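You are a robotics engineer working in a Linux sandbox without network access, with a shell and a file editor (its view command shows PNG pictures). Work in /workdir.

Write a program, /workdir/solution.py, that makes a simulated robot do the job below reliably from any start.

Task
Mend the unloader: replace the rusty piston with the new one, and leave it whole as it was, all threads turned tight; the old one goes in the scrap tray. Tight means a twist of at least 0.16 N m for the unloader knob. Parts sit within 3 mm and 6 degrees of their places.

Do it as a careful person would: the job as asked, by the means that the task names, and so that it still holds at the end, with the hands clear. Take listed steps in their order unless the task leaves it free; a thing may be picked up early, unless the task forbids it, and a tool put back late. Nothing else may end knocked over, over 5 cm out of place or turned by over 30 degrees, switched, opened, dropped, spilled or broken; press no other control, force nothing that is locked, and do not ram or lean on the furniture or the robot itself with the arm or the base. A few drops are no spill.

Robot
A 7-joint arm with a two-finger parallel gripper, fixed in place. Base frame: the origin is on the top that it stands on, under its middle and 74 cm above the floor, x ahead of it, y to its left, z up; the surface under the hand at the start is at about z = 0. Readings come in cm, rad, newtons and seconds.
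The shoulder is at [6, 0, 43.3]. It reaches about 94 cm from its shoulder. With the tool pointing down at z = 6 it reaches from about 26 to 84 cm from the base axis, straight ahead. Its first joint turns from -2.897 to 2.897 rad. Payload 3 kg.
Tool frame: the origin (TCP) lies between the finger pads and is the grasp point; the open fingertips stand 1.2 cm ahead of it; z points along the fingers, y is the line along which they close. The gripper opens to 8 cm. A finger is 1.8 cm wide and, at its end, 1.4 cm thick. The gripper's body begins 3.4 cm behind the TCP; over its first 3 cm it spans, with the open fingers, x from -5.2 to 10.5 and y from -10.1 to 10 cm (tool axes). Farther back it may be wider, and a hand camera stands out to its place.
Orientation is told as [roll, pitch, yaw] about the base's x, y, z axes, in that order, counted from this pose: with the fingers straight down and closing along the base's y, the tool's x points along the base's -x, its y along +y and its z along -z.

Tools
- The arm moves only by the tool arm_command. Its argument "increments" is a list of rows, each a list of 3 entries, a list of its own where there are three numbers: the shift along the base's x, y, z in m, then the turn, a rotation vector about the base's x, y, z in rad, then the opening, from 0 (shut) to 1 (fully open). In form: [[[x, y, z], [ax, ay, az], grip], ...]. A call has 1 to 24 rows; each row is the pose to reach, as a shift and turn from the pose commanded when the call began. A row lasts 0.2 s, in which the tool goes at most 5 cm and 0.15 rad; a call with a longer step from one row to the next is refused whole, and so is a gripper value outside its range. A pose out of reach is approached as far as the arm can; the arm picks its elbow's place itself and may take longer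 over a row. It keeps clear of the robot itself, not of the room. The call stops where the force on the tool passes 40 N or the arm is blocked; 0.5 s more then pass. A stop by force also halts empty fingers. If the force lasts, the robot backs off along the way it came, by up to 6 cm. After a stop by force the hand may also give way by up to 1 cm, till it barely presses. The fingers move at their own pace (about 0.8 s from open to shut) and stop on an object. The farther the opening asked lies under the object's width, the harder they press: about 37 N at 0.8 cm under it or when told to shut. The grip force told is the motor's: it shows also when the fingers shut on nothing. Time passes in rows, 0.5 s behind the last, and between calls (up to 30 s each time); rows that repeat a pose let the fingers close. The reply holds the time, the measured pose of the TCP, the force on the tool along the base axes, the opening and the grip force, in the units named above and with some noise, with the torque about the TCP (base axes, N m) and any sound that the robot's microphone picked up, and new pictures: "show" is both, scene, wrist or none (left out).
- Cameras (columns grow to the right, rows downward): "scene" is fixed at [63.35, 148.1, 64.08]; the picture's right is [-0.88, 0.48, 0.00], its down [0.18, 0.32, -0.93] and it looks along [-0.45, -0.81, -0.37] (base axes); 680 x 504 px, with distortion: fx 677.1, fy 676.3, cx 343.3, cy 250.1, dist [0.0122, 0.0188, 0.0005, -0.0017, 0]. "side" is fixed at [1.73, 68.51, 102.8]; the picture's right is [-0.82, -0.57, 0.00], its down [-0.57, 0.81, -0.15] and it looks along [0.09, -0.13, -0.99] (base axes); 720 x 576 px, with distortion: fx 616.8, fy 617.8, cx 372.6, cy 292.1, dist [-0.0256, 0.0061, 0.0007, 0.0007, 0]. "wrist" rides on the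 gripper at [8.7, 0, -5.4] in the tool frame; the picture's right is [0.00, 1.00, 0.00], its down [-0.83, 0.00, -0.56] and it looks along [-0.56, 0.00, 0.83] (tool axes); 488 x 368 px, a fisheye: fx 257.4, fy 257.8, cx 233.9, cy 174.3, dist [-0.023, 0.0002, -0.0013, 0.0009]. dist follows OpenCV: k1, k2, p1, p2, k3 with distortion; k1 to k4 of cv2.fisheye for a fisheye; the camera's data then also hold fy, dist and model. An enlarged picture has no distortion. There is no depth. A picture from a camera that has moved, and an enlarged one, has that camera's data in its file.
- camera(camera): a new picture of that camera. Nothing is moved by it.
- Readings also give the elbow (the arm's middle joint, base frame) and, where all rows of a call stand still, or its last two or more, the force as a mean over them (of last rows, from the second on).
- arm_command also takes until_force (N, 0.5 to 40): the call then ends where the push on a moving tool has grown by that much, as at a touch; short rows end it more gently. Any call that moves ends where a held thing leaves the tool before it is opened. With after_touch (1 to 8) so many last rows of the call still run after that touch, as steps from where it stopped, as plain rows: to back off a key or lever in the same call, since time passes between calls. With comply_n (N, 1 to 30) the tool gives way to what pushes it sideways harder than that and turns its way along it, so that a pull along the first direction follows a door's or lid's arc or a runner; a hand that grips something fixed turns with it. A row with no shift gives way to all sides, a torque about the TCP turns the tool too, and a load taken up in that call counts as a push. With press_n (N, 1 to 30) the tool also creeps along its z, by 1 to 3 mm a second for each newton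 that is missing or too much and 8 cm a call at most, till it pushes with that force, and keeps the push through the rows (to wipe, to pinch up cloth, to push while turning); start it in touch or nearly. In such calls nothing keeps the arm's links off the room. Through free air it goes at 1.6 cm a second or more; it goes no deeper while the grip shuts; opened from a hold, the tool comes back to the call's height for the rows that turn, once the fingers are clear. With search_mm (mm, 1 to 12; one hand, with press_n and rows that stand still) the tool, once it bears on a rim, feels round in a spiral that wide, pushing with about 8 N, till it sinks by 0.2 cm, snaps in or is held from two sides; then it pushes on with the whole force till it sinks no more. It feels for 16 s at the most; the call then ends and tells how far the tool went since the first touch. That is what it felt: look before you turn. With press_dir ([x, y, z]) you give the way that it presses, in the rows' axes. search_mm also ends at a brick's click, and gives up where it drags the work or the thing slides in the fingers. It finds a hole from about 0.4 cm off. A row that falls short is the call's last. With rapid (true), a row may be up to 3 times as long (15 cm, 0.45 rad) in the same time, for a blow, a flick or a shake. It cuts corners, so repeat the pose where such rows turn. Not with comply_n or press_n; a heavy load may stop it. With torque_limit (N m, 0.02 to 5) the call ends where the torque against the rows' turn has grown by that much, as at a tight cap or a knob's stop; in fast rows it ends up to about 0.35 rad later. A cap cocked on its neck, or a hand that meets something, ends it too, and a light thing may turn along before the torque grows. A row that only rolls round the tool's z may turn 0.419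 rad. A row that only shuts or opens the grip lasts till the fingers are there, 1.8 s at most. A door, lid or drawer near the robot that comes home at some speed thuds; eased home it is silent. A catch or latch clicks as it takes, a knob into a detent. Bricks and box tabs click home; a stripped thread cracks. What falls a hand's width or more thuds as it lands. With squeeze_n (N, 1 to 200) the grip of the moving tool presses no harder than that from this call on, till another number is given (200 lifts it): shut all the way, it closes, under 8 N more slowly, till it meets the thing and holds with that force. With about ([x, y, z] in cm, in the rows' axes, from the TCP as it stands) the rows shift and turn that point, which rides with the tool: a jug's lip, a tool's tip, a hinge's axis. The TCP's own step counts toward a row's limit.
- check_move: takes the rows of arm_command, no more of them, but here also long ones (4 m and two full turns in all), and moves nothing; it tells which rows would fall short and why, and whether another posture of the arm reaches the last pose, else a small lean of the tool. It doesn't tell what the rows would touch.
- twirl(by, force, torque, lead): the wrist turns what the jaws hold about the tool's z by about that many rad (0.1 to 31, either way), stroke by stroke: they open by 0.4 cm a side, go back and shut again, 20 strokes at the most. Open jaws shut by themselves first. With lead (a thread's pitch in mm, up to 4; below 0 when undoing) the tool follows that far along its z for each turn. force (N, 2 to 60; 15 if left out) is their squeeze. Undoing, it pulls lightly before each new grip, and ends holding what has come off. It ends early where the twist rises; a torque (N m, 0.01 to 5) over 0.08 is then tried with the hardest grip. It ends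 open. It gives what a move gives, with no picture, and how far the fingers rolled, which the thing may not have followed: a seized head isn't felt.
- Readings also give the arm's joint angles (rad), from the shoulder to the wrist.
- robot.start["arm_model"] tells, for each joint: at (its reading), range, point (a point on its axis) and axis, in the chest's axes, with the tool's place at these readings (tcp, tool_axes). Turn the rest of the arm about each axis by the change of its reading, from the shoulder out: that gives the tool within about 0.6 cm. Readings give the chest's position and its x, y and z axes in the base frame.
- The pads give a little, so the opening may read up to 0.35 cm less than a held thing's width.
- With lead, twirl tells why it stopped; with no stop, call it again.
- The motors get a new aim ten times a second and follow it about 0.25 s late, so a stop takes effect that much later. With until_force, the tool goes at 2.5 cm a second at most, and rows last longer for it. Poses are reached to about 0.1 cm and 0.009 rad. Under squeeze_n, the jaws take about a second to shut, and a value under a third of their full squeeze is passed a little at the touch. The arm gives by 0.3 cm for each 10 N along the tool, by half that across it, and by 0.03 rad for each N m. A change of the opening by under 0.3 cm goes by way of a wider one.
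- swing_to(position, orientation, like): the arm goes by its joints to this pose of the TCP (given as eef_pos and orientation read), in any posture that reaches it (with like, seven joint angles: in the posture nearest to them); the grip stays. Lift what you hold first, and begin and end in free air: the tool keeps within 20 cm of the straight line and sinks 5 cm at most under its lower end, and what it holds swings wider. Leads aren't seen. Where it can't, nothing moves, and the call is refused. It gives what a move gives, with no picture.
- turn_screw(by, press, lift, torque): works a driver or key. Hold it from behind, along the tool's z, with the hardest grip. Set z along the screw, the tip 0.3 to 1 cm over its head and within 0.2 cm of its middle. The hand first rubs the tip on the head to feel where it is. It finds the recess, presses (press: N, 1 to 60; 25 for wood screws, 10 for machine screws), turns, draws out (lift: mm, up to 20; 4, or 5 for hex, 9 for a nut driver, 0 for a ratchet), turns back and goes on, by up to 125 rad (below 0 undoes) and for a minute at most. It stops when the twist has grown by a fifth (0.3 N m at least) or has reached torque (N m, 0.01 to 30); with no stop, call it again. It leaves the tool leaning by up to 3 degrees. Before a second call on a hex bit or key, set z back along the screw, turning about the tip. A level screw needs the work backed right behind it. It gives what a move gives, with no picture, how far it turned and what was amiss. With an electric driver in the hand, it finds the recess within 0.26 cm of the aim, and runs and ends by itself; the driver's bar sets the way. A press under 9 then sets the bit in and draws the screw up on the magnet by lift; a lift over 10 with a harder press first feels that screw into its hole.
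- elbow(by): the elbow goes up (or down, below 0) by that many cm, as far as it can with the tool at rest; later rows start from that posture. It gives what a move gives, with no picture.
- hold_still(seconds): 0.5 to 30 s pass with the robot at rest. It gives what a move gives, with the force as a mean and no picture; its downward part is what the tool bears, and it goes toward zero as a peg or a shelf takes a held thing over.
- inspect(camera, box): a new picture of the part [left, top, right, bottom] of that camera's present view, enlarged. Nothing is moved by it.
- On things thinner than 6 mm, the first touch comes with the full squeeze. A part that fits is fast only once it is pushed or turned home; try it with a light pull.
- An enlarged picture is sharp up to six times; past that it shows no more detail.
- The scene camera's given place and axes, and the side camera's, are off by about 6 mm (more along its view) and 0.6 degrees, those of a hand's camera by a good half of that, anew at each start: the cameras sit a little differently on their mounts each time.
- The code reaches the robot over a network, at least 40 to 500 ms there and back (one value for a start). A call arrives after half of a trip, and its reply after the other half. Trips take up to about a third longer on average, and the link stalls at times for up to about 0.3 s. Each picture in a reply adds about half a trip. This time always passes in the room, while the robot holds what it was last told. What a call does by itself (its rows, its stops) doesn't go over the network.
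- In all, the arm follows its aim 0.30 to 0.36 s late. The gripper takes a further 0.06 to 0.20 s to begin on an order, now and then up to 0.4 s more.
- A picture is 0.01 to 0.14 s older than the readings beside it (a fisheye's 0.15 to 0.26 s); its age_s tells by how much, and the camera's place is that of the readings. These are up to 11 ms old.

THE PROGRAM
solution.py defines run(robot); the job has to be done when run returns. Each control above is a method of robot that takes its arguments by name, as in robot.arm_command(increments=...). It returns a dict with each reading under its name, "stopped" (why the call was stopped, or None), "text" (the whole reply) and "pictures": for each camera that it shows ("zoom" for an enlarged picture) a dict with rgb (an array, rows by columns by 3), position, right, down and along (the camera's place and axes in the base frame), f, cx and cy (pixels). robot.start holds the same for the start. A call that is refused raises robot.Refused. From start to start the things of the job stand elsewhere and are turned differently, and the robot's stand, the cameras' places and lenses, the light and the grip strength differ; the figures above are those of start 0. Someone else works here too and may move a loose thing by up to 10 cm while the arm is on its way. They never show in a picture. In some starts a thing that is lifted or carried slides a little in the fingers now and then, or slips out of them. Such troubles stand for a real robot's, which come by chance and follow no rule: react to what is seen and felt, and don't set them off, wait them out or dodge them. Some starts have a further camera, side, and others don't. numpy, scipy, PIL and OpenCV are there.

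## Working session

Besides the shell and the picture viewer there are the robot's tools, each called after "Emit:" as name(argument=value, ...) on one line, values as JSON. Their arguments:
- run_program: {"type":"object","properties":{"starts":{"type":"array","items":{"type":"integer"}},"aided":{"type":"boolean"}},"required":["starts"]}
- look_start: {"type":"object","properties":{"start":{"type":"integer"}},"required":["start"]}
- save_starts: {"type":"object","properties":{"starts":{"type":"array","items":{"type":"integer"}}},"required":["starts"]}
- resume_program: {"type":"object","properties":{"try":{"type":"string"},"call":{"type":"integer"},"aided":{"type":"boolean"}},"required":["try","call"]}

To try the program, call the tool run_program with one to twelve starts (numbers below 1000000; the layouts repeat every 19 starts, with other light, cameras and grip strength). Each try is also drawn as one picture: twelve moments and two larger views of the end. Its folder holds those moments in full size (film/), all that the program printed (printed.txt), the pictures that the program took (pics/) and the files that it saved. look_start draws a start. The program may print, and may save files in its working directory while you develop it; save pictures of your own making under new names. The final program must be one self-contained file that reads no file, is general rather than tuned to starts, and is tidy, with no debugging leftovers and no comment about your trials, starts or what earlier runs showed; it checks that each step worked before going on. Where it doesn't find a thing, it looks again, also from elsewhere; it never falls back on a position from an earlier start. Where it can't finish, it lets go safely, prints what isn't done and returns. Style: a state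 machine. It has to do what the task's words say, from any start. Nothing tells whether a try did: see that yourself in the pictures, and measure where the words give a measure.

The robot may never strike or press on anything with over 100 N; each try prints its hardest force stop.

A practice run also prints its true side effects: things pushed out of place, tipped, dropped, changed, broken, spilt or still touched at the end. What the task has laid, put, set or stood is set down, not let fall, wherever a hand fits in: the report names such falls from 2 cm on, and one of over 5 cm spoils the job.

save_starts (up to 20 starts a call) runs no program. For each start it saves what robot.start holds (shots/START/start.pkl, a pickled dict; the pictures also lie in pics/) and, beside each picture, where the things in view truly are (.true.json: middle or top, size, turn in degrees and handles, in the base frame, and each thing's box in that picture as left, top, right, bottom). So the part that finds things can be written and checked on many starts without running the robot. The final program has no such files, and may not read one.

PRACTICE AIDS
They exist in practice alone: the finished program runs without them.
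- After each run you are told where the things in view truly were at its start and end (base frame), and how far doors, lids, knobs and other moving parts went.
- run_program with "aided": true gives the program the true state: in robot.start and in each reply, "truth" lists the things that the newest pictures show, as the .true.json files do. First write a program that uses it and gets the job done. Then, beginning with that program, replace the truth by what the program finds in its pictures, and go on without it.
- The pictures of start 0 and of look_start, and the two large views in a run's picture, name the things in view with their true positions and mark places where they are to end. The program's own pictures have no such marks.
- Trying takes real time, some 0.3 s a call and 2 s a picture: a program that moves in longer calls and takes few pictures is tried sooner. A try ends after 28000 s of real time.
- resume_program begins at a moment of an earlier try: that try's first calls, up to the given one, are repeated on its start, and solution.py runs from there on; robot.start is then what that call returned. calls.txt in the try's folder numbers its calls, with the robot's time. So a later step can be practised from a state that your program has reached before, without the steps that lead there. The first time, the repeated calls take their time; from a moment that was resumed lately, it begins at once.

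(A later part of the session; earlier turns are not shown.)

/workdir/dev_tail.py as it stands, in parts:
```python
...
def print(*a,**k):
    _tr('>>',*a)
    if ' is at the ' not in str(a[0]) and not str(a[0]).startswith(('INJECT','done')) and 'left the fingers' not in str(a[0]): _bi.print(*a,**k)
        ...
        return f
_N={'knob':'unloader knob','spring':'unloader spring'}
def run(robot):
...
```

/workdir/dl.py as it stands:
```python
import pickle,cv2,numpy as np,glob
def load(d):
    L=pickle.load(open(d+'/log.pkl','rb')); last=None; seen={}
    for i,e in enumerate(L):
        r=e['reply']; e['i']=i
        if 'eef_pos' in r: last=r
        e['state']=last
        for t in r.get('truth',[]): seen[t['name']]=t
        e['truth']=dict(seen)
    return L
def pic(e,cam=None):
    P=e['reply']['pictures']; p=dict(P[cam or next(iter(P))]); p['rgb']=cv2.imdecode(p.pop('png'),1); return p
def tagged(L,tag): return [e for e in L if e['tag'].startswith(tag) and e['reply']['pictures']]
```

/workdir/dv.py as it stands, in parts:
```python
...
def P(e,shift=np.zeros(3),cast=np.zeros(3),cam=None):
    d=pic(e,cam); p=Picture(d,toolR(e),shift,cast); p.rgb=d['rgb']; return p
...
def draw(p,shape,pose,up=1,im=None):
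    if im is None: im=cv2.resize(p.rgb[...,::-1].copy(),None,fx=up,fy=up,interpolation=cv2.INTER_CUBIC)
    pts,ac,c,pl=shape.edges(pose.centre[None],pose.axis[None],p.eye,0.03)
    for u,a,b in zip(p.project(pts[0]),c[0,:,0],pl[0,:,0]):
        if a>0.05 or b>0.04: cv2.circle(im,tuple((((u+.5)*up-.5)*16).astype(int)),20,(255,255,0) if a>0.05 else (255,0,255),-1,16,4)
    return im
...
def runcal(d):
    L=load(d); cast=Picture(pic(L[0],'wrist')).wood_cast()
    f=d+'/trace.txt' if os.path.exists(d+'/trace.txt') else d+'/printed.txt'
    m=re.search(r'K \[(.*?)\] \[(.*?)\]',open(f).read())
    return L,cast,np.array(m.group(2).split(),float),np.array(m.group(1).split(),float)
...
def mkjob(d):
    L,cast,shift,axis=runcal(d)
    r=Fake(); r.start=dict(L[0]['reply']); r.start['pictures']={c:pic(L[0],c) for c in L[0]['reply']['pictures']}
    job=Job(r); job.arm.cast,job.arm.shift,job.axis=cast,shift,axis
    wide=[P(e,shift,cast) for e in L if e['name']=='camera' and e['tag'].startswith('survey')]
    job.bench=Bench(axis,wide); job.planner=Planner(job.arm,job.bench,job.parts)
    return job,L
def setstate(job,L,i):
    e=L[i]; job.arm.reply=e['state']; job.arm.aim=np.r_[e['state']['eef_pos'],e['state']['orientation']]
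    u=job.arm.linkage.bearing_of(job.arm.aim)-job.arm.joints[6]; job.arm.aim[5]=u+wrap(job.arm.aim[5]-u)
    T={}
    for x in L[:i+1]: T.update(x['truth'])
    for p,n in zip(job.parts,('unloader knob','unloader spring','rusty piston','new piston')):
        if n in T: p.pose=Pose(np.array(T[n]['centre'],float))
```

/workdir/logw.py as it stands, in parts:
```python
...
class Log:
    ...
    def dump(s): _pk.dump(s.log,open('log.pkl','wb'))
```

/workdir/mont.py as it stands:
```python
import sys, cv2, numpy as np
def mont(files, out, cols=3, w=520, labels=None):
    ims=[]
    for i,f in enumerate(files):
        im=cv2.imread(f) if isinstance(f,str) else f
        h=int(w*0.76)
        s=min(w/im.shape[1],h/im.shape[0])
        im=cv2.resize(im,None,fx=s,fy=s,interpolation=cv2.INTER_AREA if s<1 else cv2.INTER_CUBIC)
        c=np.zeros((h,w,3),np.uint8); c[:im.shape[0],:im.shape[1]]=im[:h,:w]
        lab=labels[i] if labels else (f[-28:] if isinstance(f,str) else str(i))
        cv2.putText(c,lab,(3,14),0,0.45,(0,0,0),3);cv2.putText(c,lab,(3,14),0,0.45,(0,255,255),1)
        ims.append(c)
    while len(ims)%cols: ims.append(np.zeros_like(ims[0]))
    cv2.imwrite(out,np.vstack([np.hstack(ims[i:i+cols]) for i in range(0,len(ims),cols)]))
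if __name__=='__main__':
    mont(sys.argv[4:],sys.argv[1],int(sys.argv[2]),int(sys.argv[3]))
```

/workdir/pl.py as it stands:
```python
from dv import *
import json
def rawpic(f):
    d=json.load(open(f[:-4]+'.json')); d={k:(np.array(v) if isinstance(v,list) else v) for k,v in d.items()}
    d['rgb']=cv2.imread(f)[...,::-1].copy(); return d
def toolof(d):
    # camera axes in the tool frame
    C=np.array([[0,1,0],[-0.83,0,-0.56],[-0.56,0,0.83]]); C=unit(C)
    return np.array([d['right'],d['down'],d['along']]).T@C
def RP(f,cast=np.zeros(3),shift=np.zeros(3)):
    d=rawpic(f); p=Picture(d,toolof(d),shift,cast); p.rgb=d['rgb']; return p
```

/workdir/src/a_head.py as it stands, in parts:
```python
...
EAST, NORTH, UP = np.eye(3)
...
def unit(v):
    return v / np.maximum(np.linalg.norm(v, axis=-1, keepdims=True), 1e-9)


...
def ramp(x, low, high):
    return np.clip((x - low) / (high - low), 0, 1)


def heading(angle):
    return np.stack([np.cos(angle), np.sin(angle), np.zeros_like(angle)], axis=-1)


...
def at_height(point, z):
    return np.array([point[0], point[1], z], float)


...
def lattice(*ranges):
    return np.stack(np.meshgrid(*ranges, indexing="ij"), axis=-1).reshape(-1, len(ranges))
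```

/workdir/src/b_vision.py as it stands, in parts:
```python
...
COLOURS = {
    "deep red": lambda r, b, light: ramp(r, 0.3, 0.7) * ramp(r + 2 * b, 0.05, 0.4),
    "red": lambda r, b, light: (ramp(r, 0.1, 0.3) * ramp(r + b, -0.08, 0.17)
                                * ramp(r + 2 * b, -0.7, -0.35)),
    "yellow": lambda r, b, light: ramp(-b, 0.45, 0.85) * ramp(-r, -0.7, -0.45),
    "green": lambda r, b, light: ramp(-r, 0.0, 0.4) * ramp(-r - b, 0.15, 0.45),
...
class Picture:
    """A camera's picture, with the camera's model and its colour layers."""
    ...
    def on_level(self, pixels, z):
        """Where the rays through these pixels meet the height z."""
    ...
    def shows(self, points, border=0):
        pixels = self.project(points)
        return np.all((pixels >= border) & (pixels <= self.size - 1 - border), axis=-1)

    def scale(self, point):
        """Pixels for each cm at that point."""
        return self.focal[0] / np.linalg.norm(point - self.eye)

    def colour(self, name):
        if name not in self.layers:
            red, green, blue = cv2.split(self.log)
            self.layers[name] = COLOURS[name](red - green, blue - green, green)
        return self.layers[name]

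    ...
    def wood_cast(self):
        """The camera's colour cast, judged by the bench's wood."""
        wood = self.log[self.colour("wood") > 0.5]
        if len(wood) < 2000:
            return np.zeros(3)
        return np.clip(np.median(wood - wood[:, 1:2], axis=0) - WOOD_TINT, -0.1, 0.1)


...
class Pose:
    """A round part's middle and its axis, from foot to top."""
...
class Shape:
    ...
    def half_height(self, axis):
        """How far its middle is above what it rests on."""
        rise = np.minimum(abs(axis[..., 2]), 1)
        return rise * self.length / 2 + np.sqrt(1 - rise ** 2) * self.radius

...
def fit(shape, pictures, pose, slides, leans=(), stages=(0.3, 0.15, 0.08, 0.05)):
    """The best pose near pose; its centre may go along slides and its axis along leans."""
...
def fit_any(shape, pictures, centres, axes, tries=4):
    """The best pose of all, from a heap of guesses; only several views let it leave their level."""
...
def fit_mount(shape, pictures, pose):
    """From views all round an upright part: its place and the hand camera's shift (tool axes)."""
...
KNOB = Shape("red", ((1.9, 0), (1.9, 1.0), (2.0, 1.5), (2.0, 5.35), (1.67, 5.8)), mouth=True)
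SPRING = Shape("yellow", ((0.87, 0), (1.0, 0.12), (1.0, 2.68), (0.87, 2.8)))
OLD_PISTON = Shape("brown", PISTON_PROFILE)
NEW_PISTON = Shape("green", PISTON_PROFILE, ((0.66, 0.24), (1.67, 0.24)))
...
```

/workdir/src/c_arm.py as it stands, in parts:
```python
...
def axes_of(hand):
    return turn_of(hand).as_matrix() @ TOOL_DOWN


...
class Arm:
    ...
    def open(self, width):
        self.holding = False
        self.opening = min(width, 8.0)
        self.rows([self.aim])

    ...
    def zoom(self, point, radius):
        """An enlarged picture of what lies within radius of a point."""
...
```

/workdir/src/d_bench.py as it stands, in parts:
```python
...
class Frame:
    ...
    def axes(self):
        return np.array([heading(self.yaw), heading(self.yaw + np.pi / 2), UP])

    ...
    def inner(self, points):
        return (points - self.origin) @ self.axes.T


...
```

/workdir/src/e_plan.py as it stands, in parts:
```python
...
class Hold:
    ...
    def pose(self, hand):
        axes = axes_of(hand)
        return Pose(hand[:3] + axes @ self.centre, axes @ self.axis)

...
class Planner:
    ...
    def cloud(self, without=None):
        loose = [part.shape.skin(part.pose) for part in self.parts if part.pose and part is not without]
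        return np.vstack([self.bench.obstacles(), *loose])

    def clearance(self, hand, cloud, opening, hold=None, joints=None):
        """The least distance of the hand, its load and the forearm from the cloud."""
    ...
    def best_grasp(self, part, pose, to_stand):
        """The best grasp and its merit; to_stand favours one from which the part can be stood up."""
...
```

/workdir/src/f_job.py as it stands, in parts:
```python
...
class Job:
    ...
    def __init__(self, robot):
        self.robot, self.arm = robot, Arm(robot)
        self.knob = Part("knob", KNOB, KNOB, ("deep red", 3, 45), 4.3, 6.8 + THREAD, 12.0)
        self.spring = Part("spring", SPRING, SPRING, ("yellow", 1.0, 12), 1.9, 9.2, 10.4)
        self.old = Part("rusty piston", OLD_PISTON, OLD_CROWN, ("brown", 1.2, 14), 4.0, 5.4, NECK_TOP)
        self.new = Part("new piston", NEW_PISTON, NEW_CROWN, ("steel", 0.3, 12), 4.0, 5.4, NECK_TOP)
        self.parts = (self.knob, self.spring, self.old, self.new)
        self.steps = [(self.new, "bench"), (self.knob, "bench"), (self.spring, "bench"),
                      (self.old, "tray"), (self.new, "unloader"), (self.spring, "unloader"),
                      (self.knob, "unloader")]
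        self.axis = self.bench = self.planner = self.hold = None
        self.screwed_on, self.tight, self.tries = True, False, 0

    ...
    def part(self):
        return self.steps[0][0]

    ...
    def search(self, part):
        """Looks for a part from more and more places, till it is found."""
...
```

View /workdir/v/m.png

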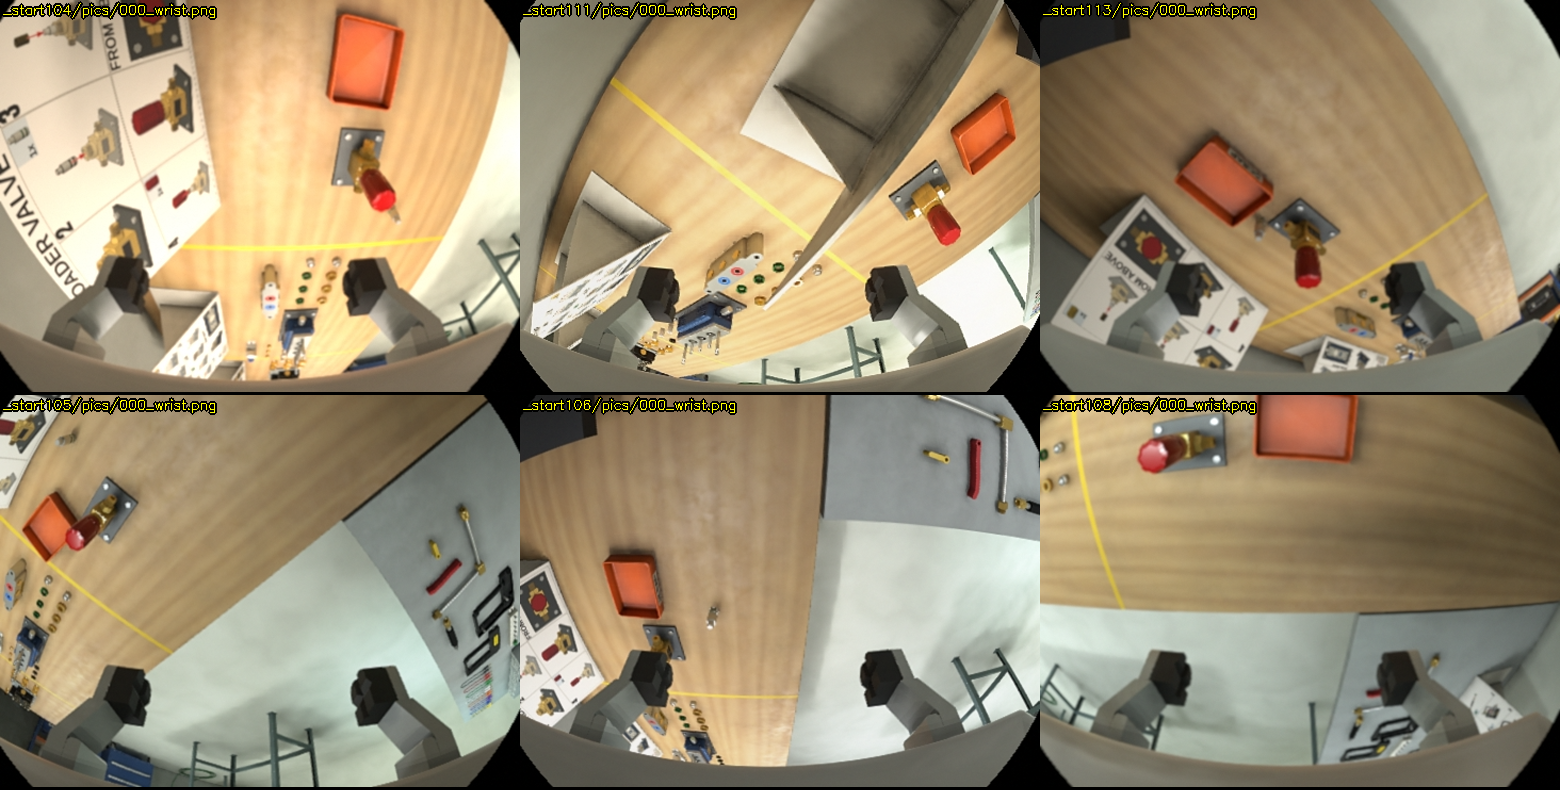

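```bash
cd /workdir; ls runs/020_start113/pics/*.png | wc -l; python mont.py v/m.png 5 320 $(ls runs/020_start113/pics/*.png | sed -n 14,43p); python -c "
import cv2,glob
print({cv2.imread(f).shape for f in glob.glob('runs/020_start113/pics/*zoom.png')})"; cat runs/020_start113/pics/039_zoom.json
```

```text
122
{(488, 488, 3)}
{"position": [41.78, 47.93, 29.2], "right": [0.5706, 0.8212, 0.0009], "down": [0.6796, -0.4728, 0.5609], "along": [0.461, -0.3195, -0.8279], "f": 1202.9, "cx": 580.8, "cy": 450.3, "age_s": 0.182}
```

View /workdir/v/m.png

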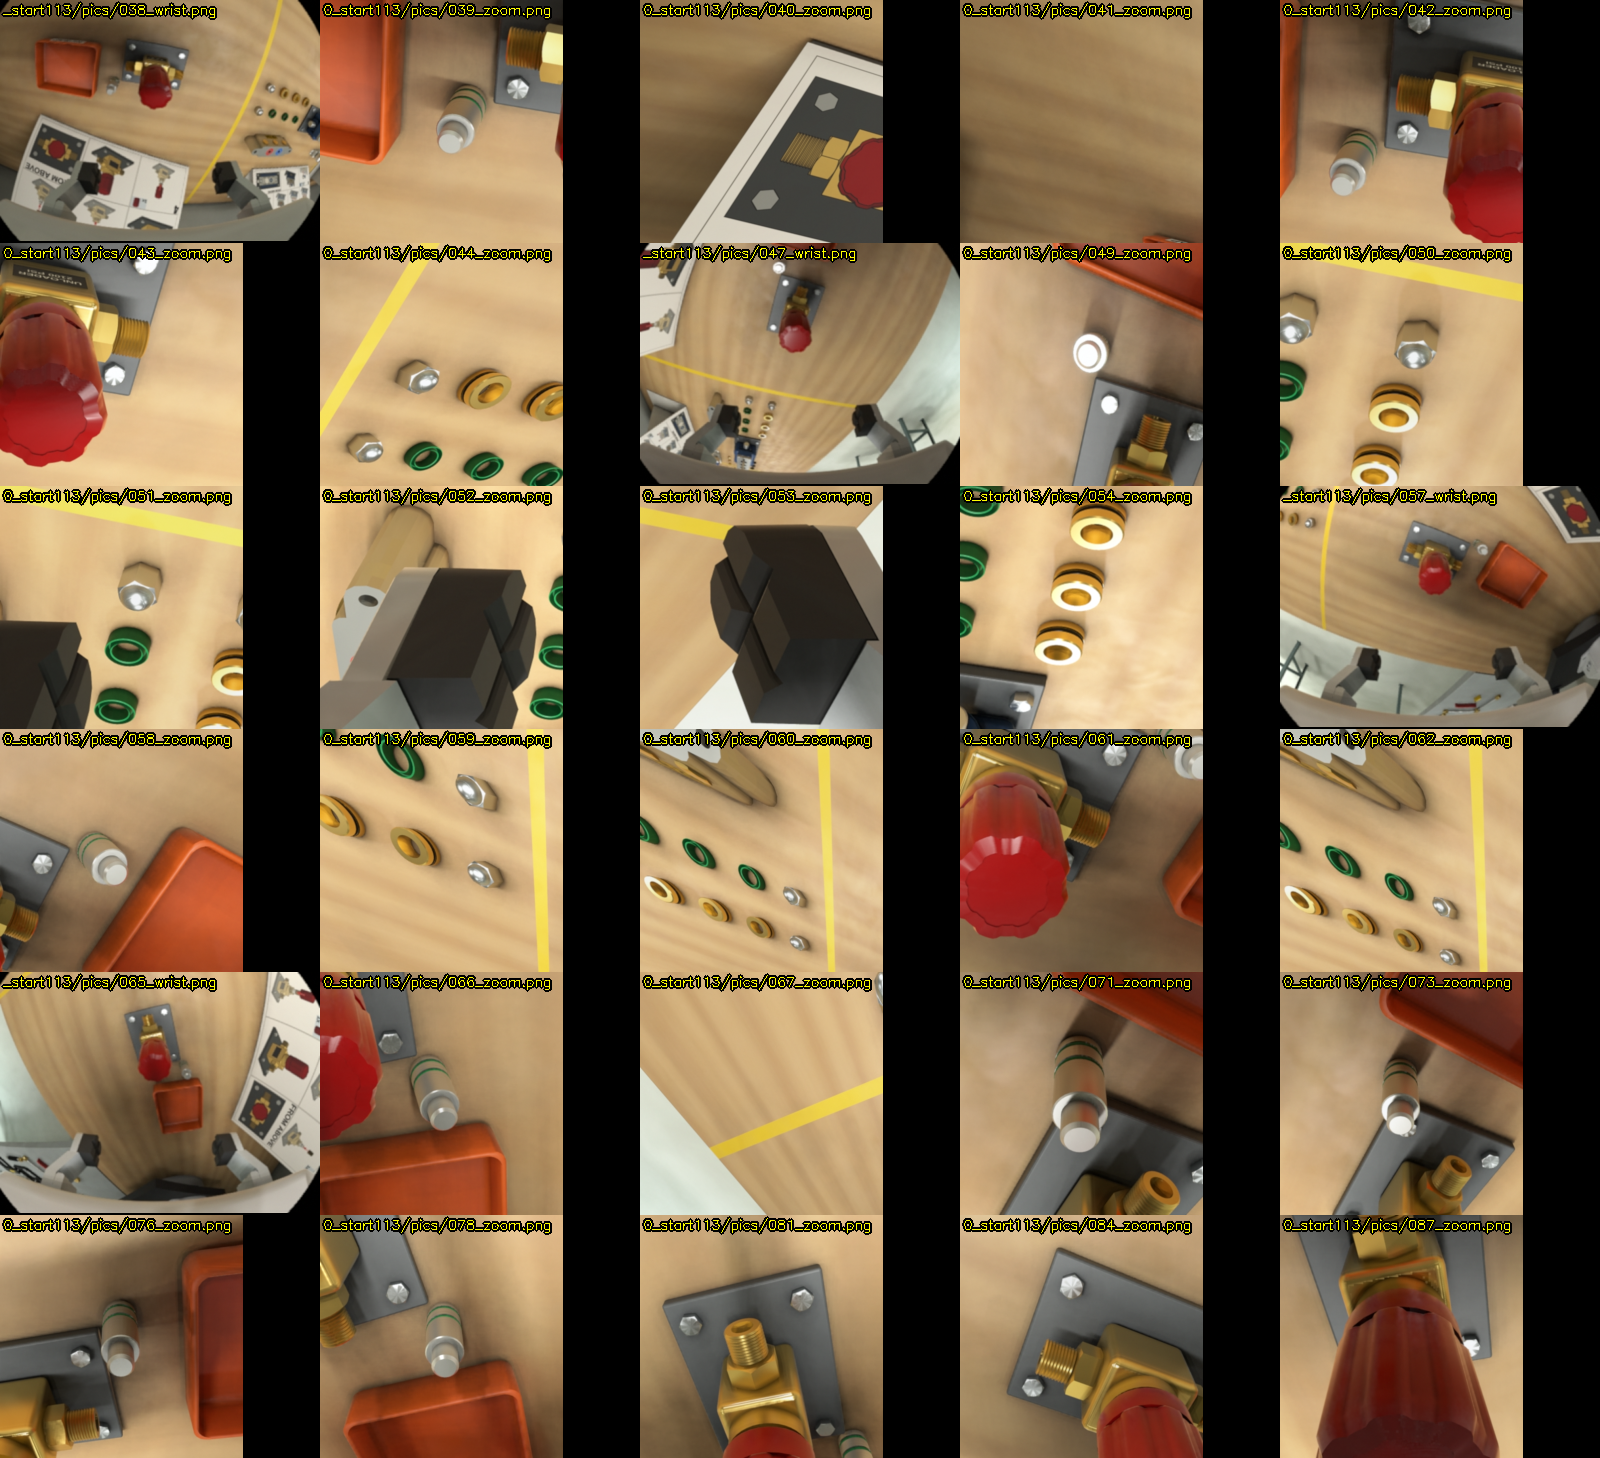

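```bash
cd /workdir; cat > t37.py <<'E'
from pl import *
d='runs/020_start113/pics/'
cast=Picture(rawpic(d+'000_wrist.png')).wood_cast()
W=[RP(f,cast) for f in sorted(glob.glob(d+'*_wrist.png'))[2:7]]
k=fit(KNOB,W,Pose(np.array([48.78,43.2,9.7])),[EAST,NORTH],stages=(0.6,0.3))
k,shift=fit_mount(KNOB,[RP(d+'%03d_zoom.png'%i,cast) for i in (26,28,32,35)],k); print(k,shift)
Z={i:RP(d+'%03d_zoom.png'%i,cast,shift) for i in (39,58,66,71,73,76,78)}
c=Z[71].on_level([[240,230]],2.5)[0]; 
p=fit(NEW_PISTON,[Z[i] for i in(73,76,78)],Pose(c),[EAST,NORTH]); print(p)
ims=[]
for i,z in Z.items():
    q=fit(NEW_PISTON,[z],p,[0.3*EAST,0.3*NORTH]); print(i,q,z.scale(p.centre))
    g=z.colour('green'); m=g>np.percentile(g,99.9); l=z.log[m]; print('   ',g[m].mean(),np.median(l[:,0]-l[:,1]),np.median(l[:,2]-l[:,1]))
    ims+= [draw(z,NEW_PISTON,q),cv2.cvtColor((g*255).astype(np.uint8),8)]
mont(ims,'v/m.png',4,400)
E
python t37.py; cat t29.py
```

```text
Pose(centre=array([48.76, 43.11,  9.7 ]), axis=array([0., 0., 1.]), score=0.6113216668926272) [ 0.6  -0.25 -0.38]
Pose(centre=array([47.09, 35.26,  2.5 ]), axis=array([0., 0., 1.]), score=0.4013954454085973)
39 Pose(centre=array([47.06, 35.13,  2.5 ]), axis=array([0., 0., 1.]), score=0.37786370290531984) 39.38982954103561
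    0.8489946 -0.35750818 -0.46077824
58 Pose(centre=array([47.05, 35.34,  2.5 ]), axis=array([0., 0., 1.]), score=0.33675286157036244) 35.447531532459635
    0.509755 -0.19849157 -0.3749876
66 Pose(centre=array([47.  , 35.29,  2.5 ]), axis=array([0., 0., 1.]), score=0.5478016123003966) 41.361050557695826
    0.99867547 -0.49329758 -0.46794462
71 Pose(centre=array([47.11, 35.27,  2.5 ]), axis=array([0., 0., 1.]), score=0.4492733912347816) 58.19195394765697
    0.9459764 -0.38889694 -0.6756606
73 Pose(centre=array([47.1 , 35.25,  2.5 ]), axis=array([0., 0., 1.]), score=0.29446380300697184) 40.72178181868957
    0.2378822 -0.08120561 -0.5612061
76 Pose(centre=array([47.11, 35.28,  2.5 ]), axis=array([0., 0., 1.]), score=0.457069378772192) 41.218393291150186
    0.77249336 -0.2987771 -0.4565525
78 Pose(centre=array([47.07, 35.26,  2.5 ]), axis=array([0., 0., 1.]), score=0.49168247364608997) 40.801699644067355
    0.9274861 -0.39954805 -0.43960333
import glob,re,sys,collections,numpy as np
S=collections.defaultdict(list)
for f in [f for n in sys.argv[1:] for f in glob.glob('runs/%s*/trace.txt'%n)]:
    part=None; ax=None
    for l in open(f):
        m=re.match(r'\[\d+ t\d+\] \w+ (.*)',l)
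        if m: part=m.group(1).strip()
        m=re.search(r'K \[(.*?)\]',l)
        if m: ax=np.array(m.group(1).split(),float)
        m=re.search(r'(confirm|examine) True \[(.*?)\] ax\[(.*?)\] s([\d.]+)',l)
        if m:
            c=np.array(m.group(2).split(),float); a=np.array(m.group(3).split(),float)
            S[(m.group(1),part,'seat' if np.linalg.norm((c-ax)[:2])<1 else 'bench' if abs(a[2])>.9 else 'lying')].append(float(m.group(4)))
for k in sorted(S): print(k,len(S[k]),sorted(S[k])[:8],np.median(S[k]))
```

View /workdir/v/m.png

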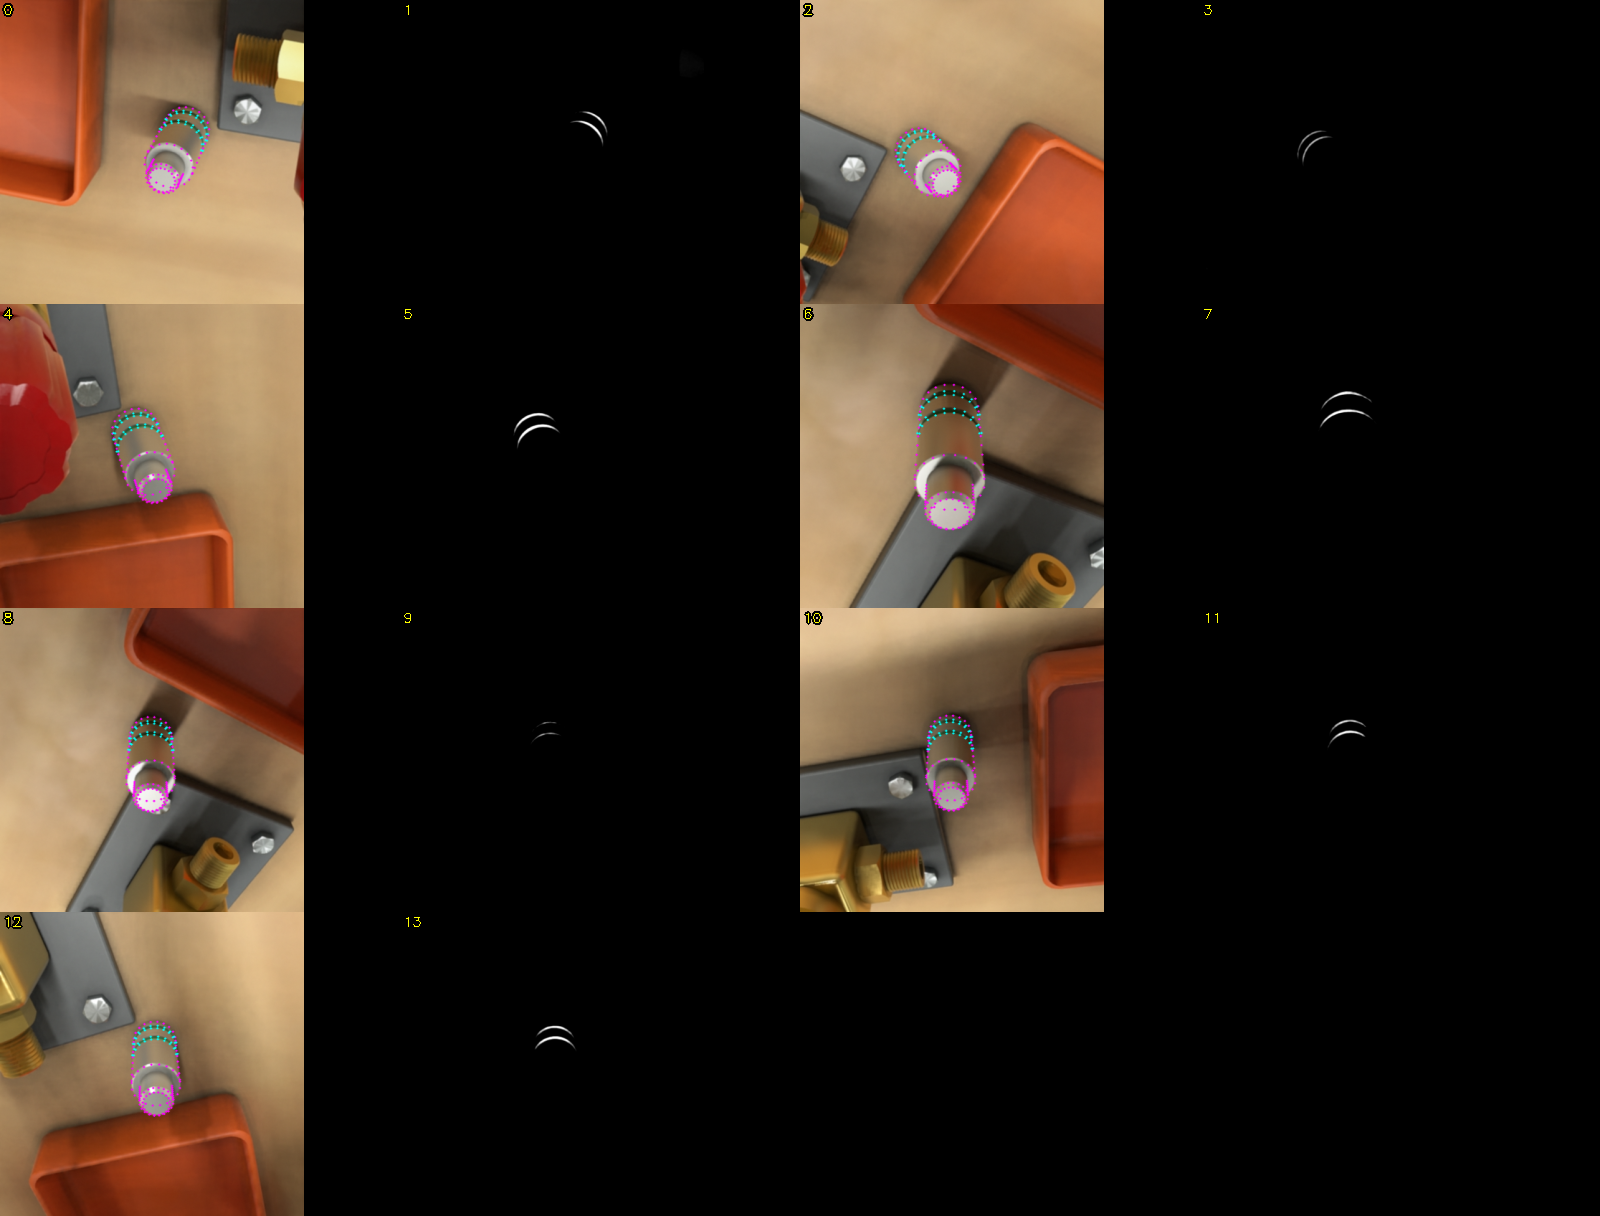

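```bash
cd /workdir; cat > t38.py <<'E'
# benchmark set for the new piston
from pl import *
import pickle
pos=[];neg=[]
rng=np.random.default_rng(0)
for d in sorted(glob.glob('runs/01[6789]*')):
    try: L,cast,shift,axis=runcal(d)
    except Exception as e: continue
    np_=0;nn=0
    for e in L:
        if e['name']!='inspect' or e['tag'].split(' ')[0] not in('confirm','examine','sightings','pick_up'): continue
        t=[x for x in e['reply'].get('truth',[]) if x['name']=='new piston'] or [e['truth'].get('new piston')]
        t=t[0]
        if t is None: continue
        c=np.array(t['centre'],float)
        p=P(e,shift,cast)
        if 'new piston' in e['tag'] and c[2]<3 and p.shows(c,100) and np_<6:
            pos.append((d,e['i'],e['tag'],p,c,t['tilt'])); np_+=1
        elif e['tag'].startswith(('sightings','examine')) and not p.shows(c,-80) and nn<4 and rng.random()<0.5:
            neg.append((d,e['i'],e['tag'],p)); nn+=1
print(len(pos),len(neg))
S=lambda p:(p.__dict__)
pickle.dump(([(*x[:3],{**S(x[3]),'log':None},*x[4:]) for x in pos],[(*x[:3],{**S(x[3]),'log':None}) for x in neg]),open('bench_new.pkl','wb'))
E
python t38.py; ls -la bench_new.pkl; df -h /workdir | tail -1
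```

```text
156 104
-rw-r--r-- 1 agent agent 185913887 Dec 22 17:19 bench_new.pkl
/dev/vda        252G  3.6G   78G   5% /
```

```bash
cd /workdir; cat > t39.py <<'E'
from pl import *
import pickle,sys
pos,neg=pickle.load(open('bench_new.pkl','rb'))
def mk(s,blur):
    p=Picture.__new__(Picture); p.__dict__.update(s); p.layers={}
    p.log=np.log(cv2.GaussianBlur(s['rgb'].astype(np.float32),(0,0),blur)+8)
    w=p.log[COLOURS['wood'](p.log[...,0]-p.log[...,1],p.log[...,2]-p.log[...,1],p.log[...,1])>0.5]
    return p
CAST={}
def mkc(d,s,blur):
    if d not in CAST:
        L=load(d); W=[P(e) for e in L if e['name']=='camera' and e['tag'].startswith('survey')]
        w=np.vstack([p.log[(p.colour('wood')>0.3)&(p.rgb.max(-1)<248)] for p in W]); CAST[d]=(np.median(w,0)-[5.11,4.95,4.63]).astype(np.float32)
    p=mk(s,blur); p.log=p.log-CAST[d]; return p
def guesses(c,reach):
    steps=np.arange(-reach,reach+.1,0.5); spots=at_height(c,0)+lattice(steps,steps,[0])
    ways=np.vstack([UP,-UP,heading(np.arange(12)*np.pi/6)]); axes=np.tile(ways,(len(spots),1)); spots=np.repeat(spots,len(ways),0)
    return spots+NEW_PISTON.half_height(axes)[:,None]*UP,axes
V={'old':COLOURS['green'],
   'A':lambda r,b,l: ramp(-r,-0.15,0.15)*ramp(-r-b,0.15,0.4),
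   'B':lambda r,b,l: ramp(-r,-0.08,0.15)*ramp(-r-b,0.2,0.45)}
name=sys.argv[1]; COLOURS['green']=V[name]
for blur in (0.7,2.0):
    sp=[];sn=[]
    for d,i,tag,s,c,tilt in pos[::2]:
        p=mkc(d,s,blur); q=fit_any(NEW_PISTON,[p],*guesses(c,0.5),tries=2)
        q2=fit(NEW_PISTON,[p],q,[0.2*EAST,0.2*NORTH],[0.1*np.cross(UP,q.axis)],(0.15,0.08,0.05)); sp.append((q.score,q2.score))
    for d,i,tag,s in neg[::2]:
        p=mkc(d,s,blur); c=p.on_level([[244,244]],2.5)[0]; q=fit_any(NEW_PISTON,[p],*guesses(c,2.5),tries=2)
        q2=fit(NEW_PISTON,[p],q,[0.2*EAST,0.2*NORTH],[0.1*np.cross(UP,q.axis)],(0.15,0.08,0.05)); sn.append((q.score,q2.score))
    print(name,blur,'pos',np.percentile(sp,[0,5,15,50],axis=0).T.ravel(),'neg',np.percentile(sn,[50,85,95,100],axis=0).T.ravel(),flush=True)
print(np.percentile(list(CAST.values()),[0,50,100],axis=0))
E
export OMP_NUM_THREADS=1; (python t39.py old; python t39.py B) & python t39.py A; wait
```

```text
old 0.7 pos [0.28 0.35 0.42 0.53 0.27 0.38 0.46 0.59] neg [0.25 0.3  0.4  0.42 0.19 0.25 0.29 0.3 ]
A 0.7 pos [0.36 0.47 0.53 0.58 0.39 0.56 0.61 0.66] neg [0.25 0.31 0.4  0.44 0.19 0.23 0.28 0.31]
old 2.0 pos [0.21 0.26 0.3  0.45 0.15 0.21 0.26 0.48] neg [0.25 0.33 0.41 0.43 0.18 0.26 0.28 0.29]
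[[-0.23 -0.24 -0.25]
 [-0.04 -0.04 -0.05]
 [ 0.13  0.11  0.09]]
A 2.0 pos [0.3  0.36 0.45 0.56 0.28 0.38 0.44 0.58] neg [0.25 0.32 0.39 0.4  0.18 0.23 0.26 0.28]
[[-0.23 -0.24 -0.25]
 [-0.04 -0.04 -0.05]
 [ 0.13  0.11  0.09]]
B 0.7 pos [0.33 0.44 0.52 0.58 0.35 0.53 0.6  0.66] neg [0.25 0.31 0.4  0.44 0.19 0.25 0.28 0.33]
B 2.0 pos [0.26 0.33 0.4  0.54 0.24 0.35 0.43 0.59] neg [0.25 0.31 0.4  0.42 0.18 0.24 0.27 0.31]
[[-0.23 -0.24 -0.25]
 [-0.04 -0.04 -0.05]
 [ 0.13  0.11  0.09]]
```

```bash
cd /workdir; cat > t40.py <<'E'
from pl import *
import pickle,sys
COLOURS['green']=lambda r,b,l: ramp(-r,-0.15,0.15)*ramp(-r-b,0.15,0.4)
N={'spring':('unloader spring',SPRING),'rusty piston':('rusty piston',OLD_PISTON),'knob':('unloader knob',KNOB)}
def guesses(sh,c,reach,lev=0):
    steps=np.arange(-reach,reach+.1,0.5); spots=at_height(c,0)+lattice(steps,steps,[0])
    ways=np.vstack([UP,-UP,heading(np.arange(12)*np.pi/6)]); axes=np.tile(ways,(len(spots),1)); spots=np.repeat(spots,len(ways),0)
    return spots+(lev+sh.half_height(axes))[:,None]*UP,axes
def two(sh,p,g):
    q=fit_any(sh,[p],*g,tries=2); q2=fit(sh,[p],q,[0.2*EAST,0.2*NORTH],[0.1*np.cross(UP,q.axis)],(0.15,0.08,0.05)); return q.score,q2.score
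rng=np.random.default_rng(0)
for name in sys.argv[1:]:
  tn,sh=N[name]; sp=[];sn=[];ip=[];inn=[]
  for d in sorted(glob.glob('runs/01[789]*')):
    try: L,cast,shift,axis=runcal(d)
    except Exception as e: continue
    W=[P(e) for e in L if e['name']=='camera' and e['tag'].startswith('survey')]
    w=np.vstack([p.log[(p.colour('wood')>0.3)&(p.rgb.max(-1)<248)] for p in W]); cast=(np.median(w,0)-[5.11,4.95,4.63]).astype(np.float32)
    a=b=0
    for e in L[::-1]:
        if e['name']!='inspect' or e['tag'].split(' ')[0] not in('confirm','examine','sightings'): continue
        t=e['truth'].get(tn)
        if t is None: continue
        c=np.array(t['centre'],float)
        if name in e['tag'] and c[2]<3.2 and a<3 and rng.random()<0.6:
            p=P(e,shift,cast)
            if p.shows(c,100) and any(x['name']==tn for x in e['reply'].get('truth',[])):
                lev=np.clip(c[2]-sh.half_height(np.array([0,0,np.cos(np.radians(t['tilt']))])),0,1)
                sp.append(two(sh,p,guesses(sh,c,0.5,lev))); a+=1; ip.append((d[5:],e['i'],t['tilt']))
        elif e['tag'].startswith(('sightings','examine')) and b<3 and rng.random()<0.5:
            p=P(e,shift,cast)
            if not p.shows(c,-80): sn.append(two(sh,p,guesses(sh,p.on_level([[244,244]],1.5)[0],2.5))); b+=1; inn.append((d[5:],e['i']))
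  print(name,len(sp),len(sn),'pos',np.percentile(sp,[0,5,15,50],axis=0).T.ravel(),'neg',np.percentile(sn,[50,85,95,100],axis=0).T.ravel())
  print('  ',[(ip[i],round(sp[i][1],2)) for i in np.argsort(np.array(sp)[:,1])[:4]],[(inn[i],round(sn[i][1],2)) for i in np.argsort(-np.array(sn)[:,1])[:4]],flush=True)
E
export OMP_NUM_THREADS=1; python t40.py spring knob & python t40.py 'rusty piston'; wait
```

```text
spring 56 50 pos [0.66 0.75 0.81 0.84 0.44 0.57 0.68 0.75] neg [0.29 0.39 0.47 0.65 0.22 0.26 0.32 0.42]
   [(('019_start16', 273, 90), 0.44), (('019_start16', 271, 90), 0.45), (('019_start16', 257, 90), 0.45), (('018_start4', 289, 90), 0.61)] [(('017_start2', 217), 0.42), (('017_start2', 233), 0.41), (('018_start0', 535), 0.32), (('017_start2', 219), 0.32)]
rusty piston 39 59 pos [0.43 0.49 0.61 0.68 0.27 0.34 0.44 0.59] neg [0.27 0.32 0.36 0.39 0.21 0.25 0.27 0.29]
   [(('019_start17', 231, 47), 0.27), (('019_start17', 212, 47), 0.32), (('019_start27', 421, 90), 0.34), (('019_start17', 235, 47), 0.35)] [(('019_start13', 431), 0.29), (('018_start1', 135), 0.29), (('019_start17', 203), 0.27), (('019_start17', 292), 0.27)]
knob 48 81 pos [0.73 0.76 0.77 0.8  0.5  0.51 0.53 0.58] neg [0.16 0.25 0.32 0.42 0.12 0.17 0.23 0.31]
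   [(('018_start21', 141, 0), 0.5), (('018_start4', 138, 0), 0.51), (('019_start15', 404, 0), 0.51), (('019_start15', 389, 0), 0.51)] [(('019_start9', 174), 0.31), (('018_start7', 168), 0.29), (('019_start18', 188), 0.28), (('017_start27', 288), 0.26)]
```

```bash
cd /workdir; cat > t41.py <<'E'
from dv import *
for n in sys.argv[1:]:
    d='runs/'+n; job,L=mkjob(d); T=open(d+'/trace.txt').read().split('\n')
    k=next(i for i,l in enumerate(T) if l.startswith('>> pick_up:')); 
    j=max(i for i in range(k) if T[i].startswith('[') ); i0=int(T[j][1:].split()[0]); i1=int(T[k+1][1:].split()[0])
    print(n,T[j-1],T[j],T[k],sep='\n  ')
    m=re.search(r'\[(.*?)\] ax\[(.*?)\]',T[j-1]); pose=Pose(np.array(m.group(1).split(),float),unit(np.array(m.group(2).split(),float)))
    setstate(job,L,i0-1); part=next(p for p in job.parts if T[j].endswith(p.name)); part.pose=pose
    me,h=job.planner.best_grasp(part,pose,part is not job.old)
    b=job.bench
    print('  merit %.2f'%me,h,'plate',b.plate.inner(pose.centre),pose.axis@b.plate.axes.T,'tray',b.tray.inner(pose.centre),pose.axis@b.tray.axes.T,'tray moved',L[i0]['truth']['scrap tray']['centre'],b.tray.origin)
    for e in L[i0:i1]:
        r=e['reply']
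        if r.get('stopped'):
            print('   ',e['i'],r['eef_pos'],r['orientation'],r['ft_force'],r['torque'],r['grip_width'],r['stopped'][:60])
            hh=np.r_[r['eef_pos'],r['orientation']]; print('    clearance there',job.planner.clearance(hh,job.planner.cloud(part),r['grip_width']),'axis in tool',(job.axis+7.9*UP-hh[:3])@axes_of(hh))
E
python t41.py 019_start0 019_start11 019_start27 019_start13 019_start14 019_start17
```

```text
019_start0
        183 examine True [11.75 41.91  0.87] ax[ 0.47 -0.88  0.  ] s0.70 | true [11.8, 42.0, 0.9] tilt 90 yaw 28.0
  [184 t258] pick_up rusty piston
  >> pick_up: a move stopped short: stopped in row 6: the force on the tool changed by as much as was asked; the commanded pose now lies on the row's line, as far along as the tool got
  merit -3.04 [11.75 41.91  1.61  0.    0.56  3.63] plate [-6.5  -4.73  0.87] [-0.27 -0.96  0.  ] tray [ 9.49 -2.32  0.87] [-0.24 -0.97  0.  ] tray moved [3.1, 37.0, 1.6] [ 3.14 37.3   0.  ]
    186 [11.61, 42.01, 5.04] [-0.005, 0.558, -2.644] [-1.1, -0.3, 0.9] [0.03, 0.02, 0.03] 7.19 stopped in row 6: the force on the tool changed by as much a
    clearance there -0.600527049674576 axis in tool [ 6.23 -6.23  0.55]
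019_start11
        188 examine True [52.89 16.04  0.89] ax[-0.3  -0.95  0.  ] s0.68 | true [52.9, 16.1, 0.9] tilt 90 yaw -17.0
  [189 t268] pick_up rusty piston
  >> pick_up: a move stopped short: stopped in row 6: the force on the tool changed by as much as was asked; the commanded pose now lies on the row's line, as far along as the tool got
  merit -3.35 [52.89 16.04  1.62  0.    0.64  2.84] plate [-6.57 -4.86  0.89] [-0.3  -0.95  0.  ] tray [-9.73  2.25  0.89] [0.22 0.98 0.  ] tray moved [43.4, 19.0, 1.6] [43.39 19.14  0.  ]
    191 [52.84, 16.12, 4.98] [0.001, 0.562, 2.831] [-1.2, 0.1, 0.1] [0.03, 0.01, 0.06] 7.2 stopped in row 6: the force on the tool changed by as much a
    clearance there -0.3649597261769699 axis in tool [ 6.05 -6.8   0.36]
019_start27
        133 examine True [47.69  0.48  2.06] ax[ 0.85  0.52 -0.  ] s0.64 | true [47.7, 0.5, 2.0] tilt 90 yaw -58.0
  [134 t208] pick_up knob
  >> pick_up: the fingers closed to 4.35 cm, not to 5.8
  merit 0.54 [47.69  0.48  2.36  0.    0.    2.12] plate [-12.39 -10.67   2.06] [0.85 0.53 0.  ] tray [-4.82  8.64  2.06] [-0.82 -0.57  0.  ] tray moved [43.5, 9.1, 1.6] [43.39  9.39  0.  ]
019_start13
        255 examine True [ 20.15 -50.69   1.14] ax[0.91 0.4  0.11] s0.72 | true [20.2, -50.6, 1.2] tilt 83 yaw -70.0
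  [256 t395] pick_up new piston
  >> pick_up: a move stopped short: stopped in row 11: the force on the tool changed by as much as was asked; the commanded pose now lies on the row's line, as far along as the tool got
  merit -1.51 [ 21.24 -50.21   2.02   0.     0.64  -2.73] plate [-0.96  5.78  1.14] [ 0.4  -0.91  0.11] tray [-17.53   3.24   1.14] [ 0.45 -0.88  0.11] tray moved [24.0, -33.2, 1.6] [ 24.45 -33.39   0.  ]
    259 [21.21, -50.22, 2.33] [-0.002, 0.558, -2.716] [-1.7, -0.8, 1.5] [-0.07, 0.03, 0.0] 4.0 stopped in row 11: the force on the tool changed by as much 
    clearance there 0.24121130053848516 axis in tool [ 6.7   1.81 -2.39]
019_start14
        178 examine True [ 38.73 -19.09   2.22] ax[-0.53  0.56  0.64] s0.62 | true [38.7, -19.1, 2.2] tilt 51 yaw 67.0
  [179 t273] pick_up rusty piston
  >> pick_up: a move stopped short: stopped in row 11: the force on the tool changed by as much as was asked; the commanded pose now lies on the row's line, as far along as the tool got
  merit -3.28 [ 38.73 -19.09   2.59   0.    -0.32   0.76] plate [9.21 2.23 2.22] [ 0.77 -0.02  0.64] tray [-7.43  0.07  2.22] [0.77 0.01 0.64] tray moved [32.7, -12.8, 1.6] [ 33.76 -13.56   0.  ]
    181 [38.82, -19.07, 3.71] [-0.005, -0.311, 0.757] [1.3, -0.5, 0.5] [0.02, 0.0, -0.01] 7.19 stopped in row 11: the force on the tool changed by as much 
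    clearance there -0.33302337797537085 axis in tool [-3.48 -9.05 -3.24]
019_start17
        214 examine True [ 61.29 -27.5    1.95] ax[-0.28  0.71 -0.65] s0.38 | true [61.4, -27.7, 2.3] tilt 47 yaw 142.0
  [215 t315] pick_up rusty piston
  >> pick_up: the rusty piston is not between the fingers
  merit -2.82 [ 60.95 -26.65   1.79   0.    -0.08   1.95] plate [-7.68  2.07  1.95] [ 0.7  -0.3  -0.65] tray [-0.68  4.79  1.95] [ 0.01  0.76 -0.65] tray moved [65.2, -33.6, 1.6] [ 63.73 -31.68   0.  ]
```

```bash
cd /workdir; cat > t42.py <<'E'
from dv import *
d='runs/019_start0'; job,L=mkjob(d); b=job.bench
r=L[186]['reply']; hh=np.r_[r['eef_pos'],r['orientation']]; setstate(job,L,183)
cloud=job.planner.cloud(job.old)
g=np.array([job.planner.clearance(hh,c[None],7.2) if np.linalg.norm(c-hh[:3])<20 else 9 for c in cloud])
for i in np.argsort(g)[:6]: print(g[i],cloud[i],(cloud[i]-hh[:3])@axes_of(hh),b.leaflet.inner(cloud[i]))
print(b.leaflet,b.leaflet.inner(job.axis),b.leaflet.inner(b.tray.origin),b.leaflet.inner(hh[:3]))
print({k:v['centre'] for k,v in L[186]['truth'].items()})
es=[e for e in L[170:200] if e['reply']['pictures']]
mont([pic(e)['rgb'][...,::-1].copy() for e in es[:7]]+[cv2.imread(d+'/film/'+sorted(os.listdir(d+'/film'))[6])],'v/m.png',4,400)
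E
python t42.py
```

```text
-0.6055270496745759 [ 9.68 45.97  4.7 ] [-0.01 -4.39  0.41] [  8.08 -26.52   4.7 ]
-0.13882701935060282 [10.37 46.62  4.7 ] [ 0.76 -4.64  0.9 ] [  7.13 -26.53   4.7 ]
-0.13521560149753986 [ 9.68 45.97  3.93] [-0.42 -4.39  1.06] [  8.08 -26.52   3.93]
-0.08577584213412504 [10.19 45.44  4.7 ] [ 0.15 -3.69  0.51] [  8.07 -25.79   4.7 ]
-0.03797696615801893 [10.19 45.44  3.93] [-0.26 -3.68  1.16] [  8.07 -25.79   3.93]
0.02263763441727662 [10.87 46.09  4.7 ] [ 0.92 -3.93  1.  ] [  7.13 -25.8    4.7 ]
Frame(origin=array([33.7 , 32.12,  0.  ]), yaw=np.float64(3.8939030415565368), score=0.46383042595829593) [  2.43 -26.95   0.  ] [ 18.78 -24.67   0.  ] [  9.38 -22.32   5.04]Traceback (most recent call last):
  File "/workdir/t42.py", line 8, in <module>
    print({k:v['centre'] for k,v in L[186]['truth'].items()})
             ~^^^^^^^^^^
KeyError: 'centre'
```

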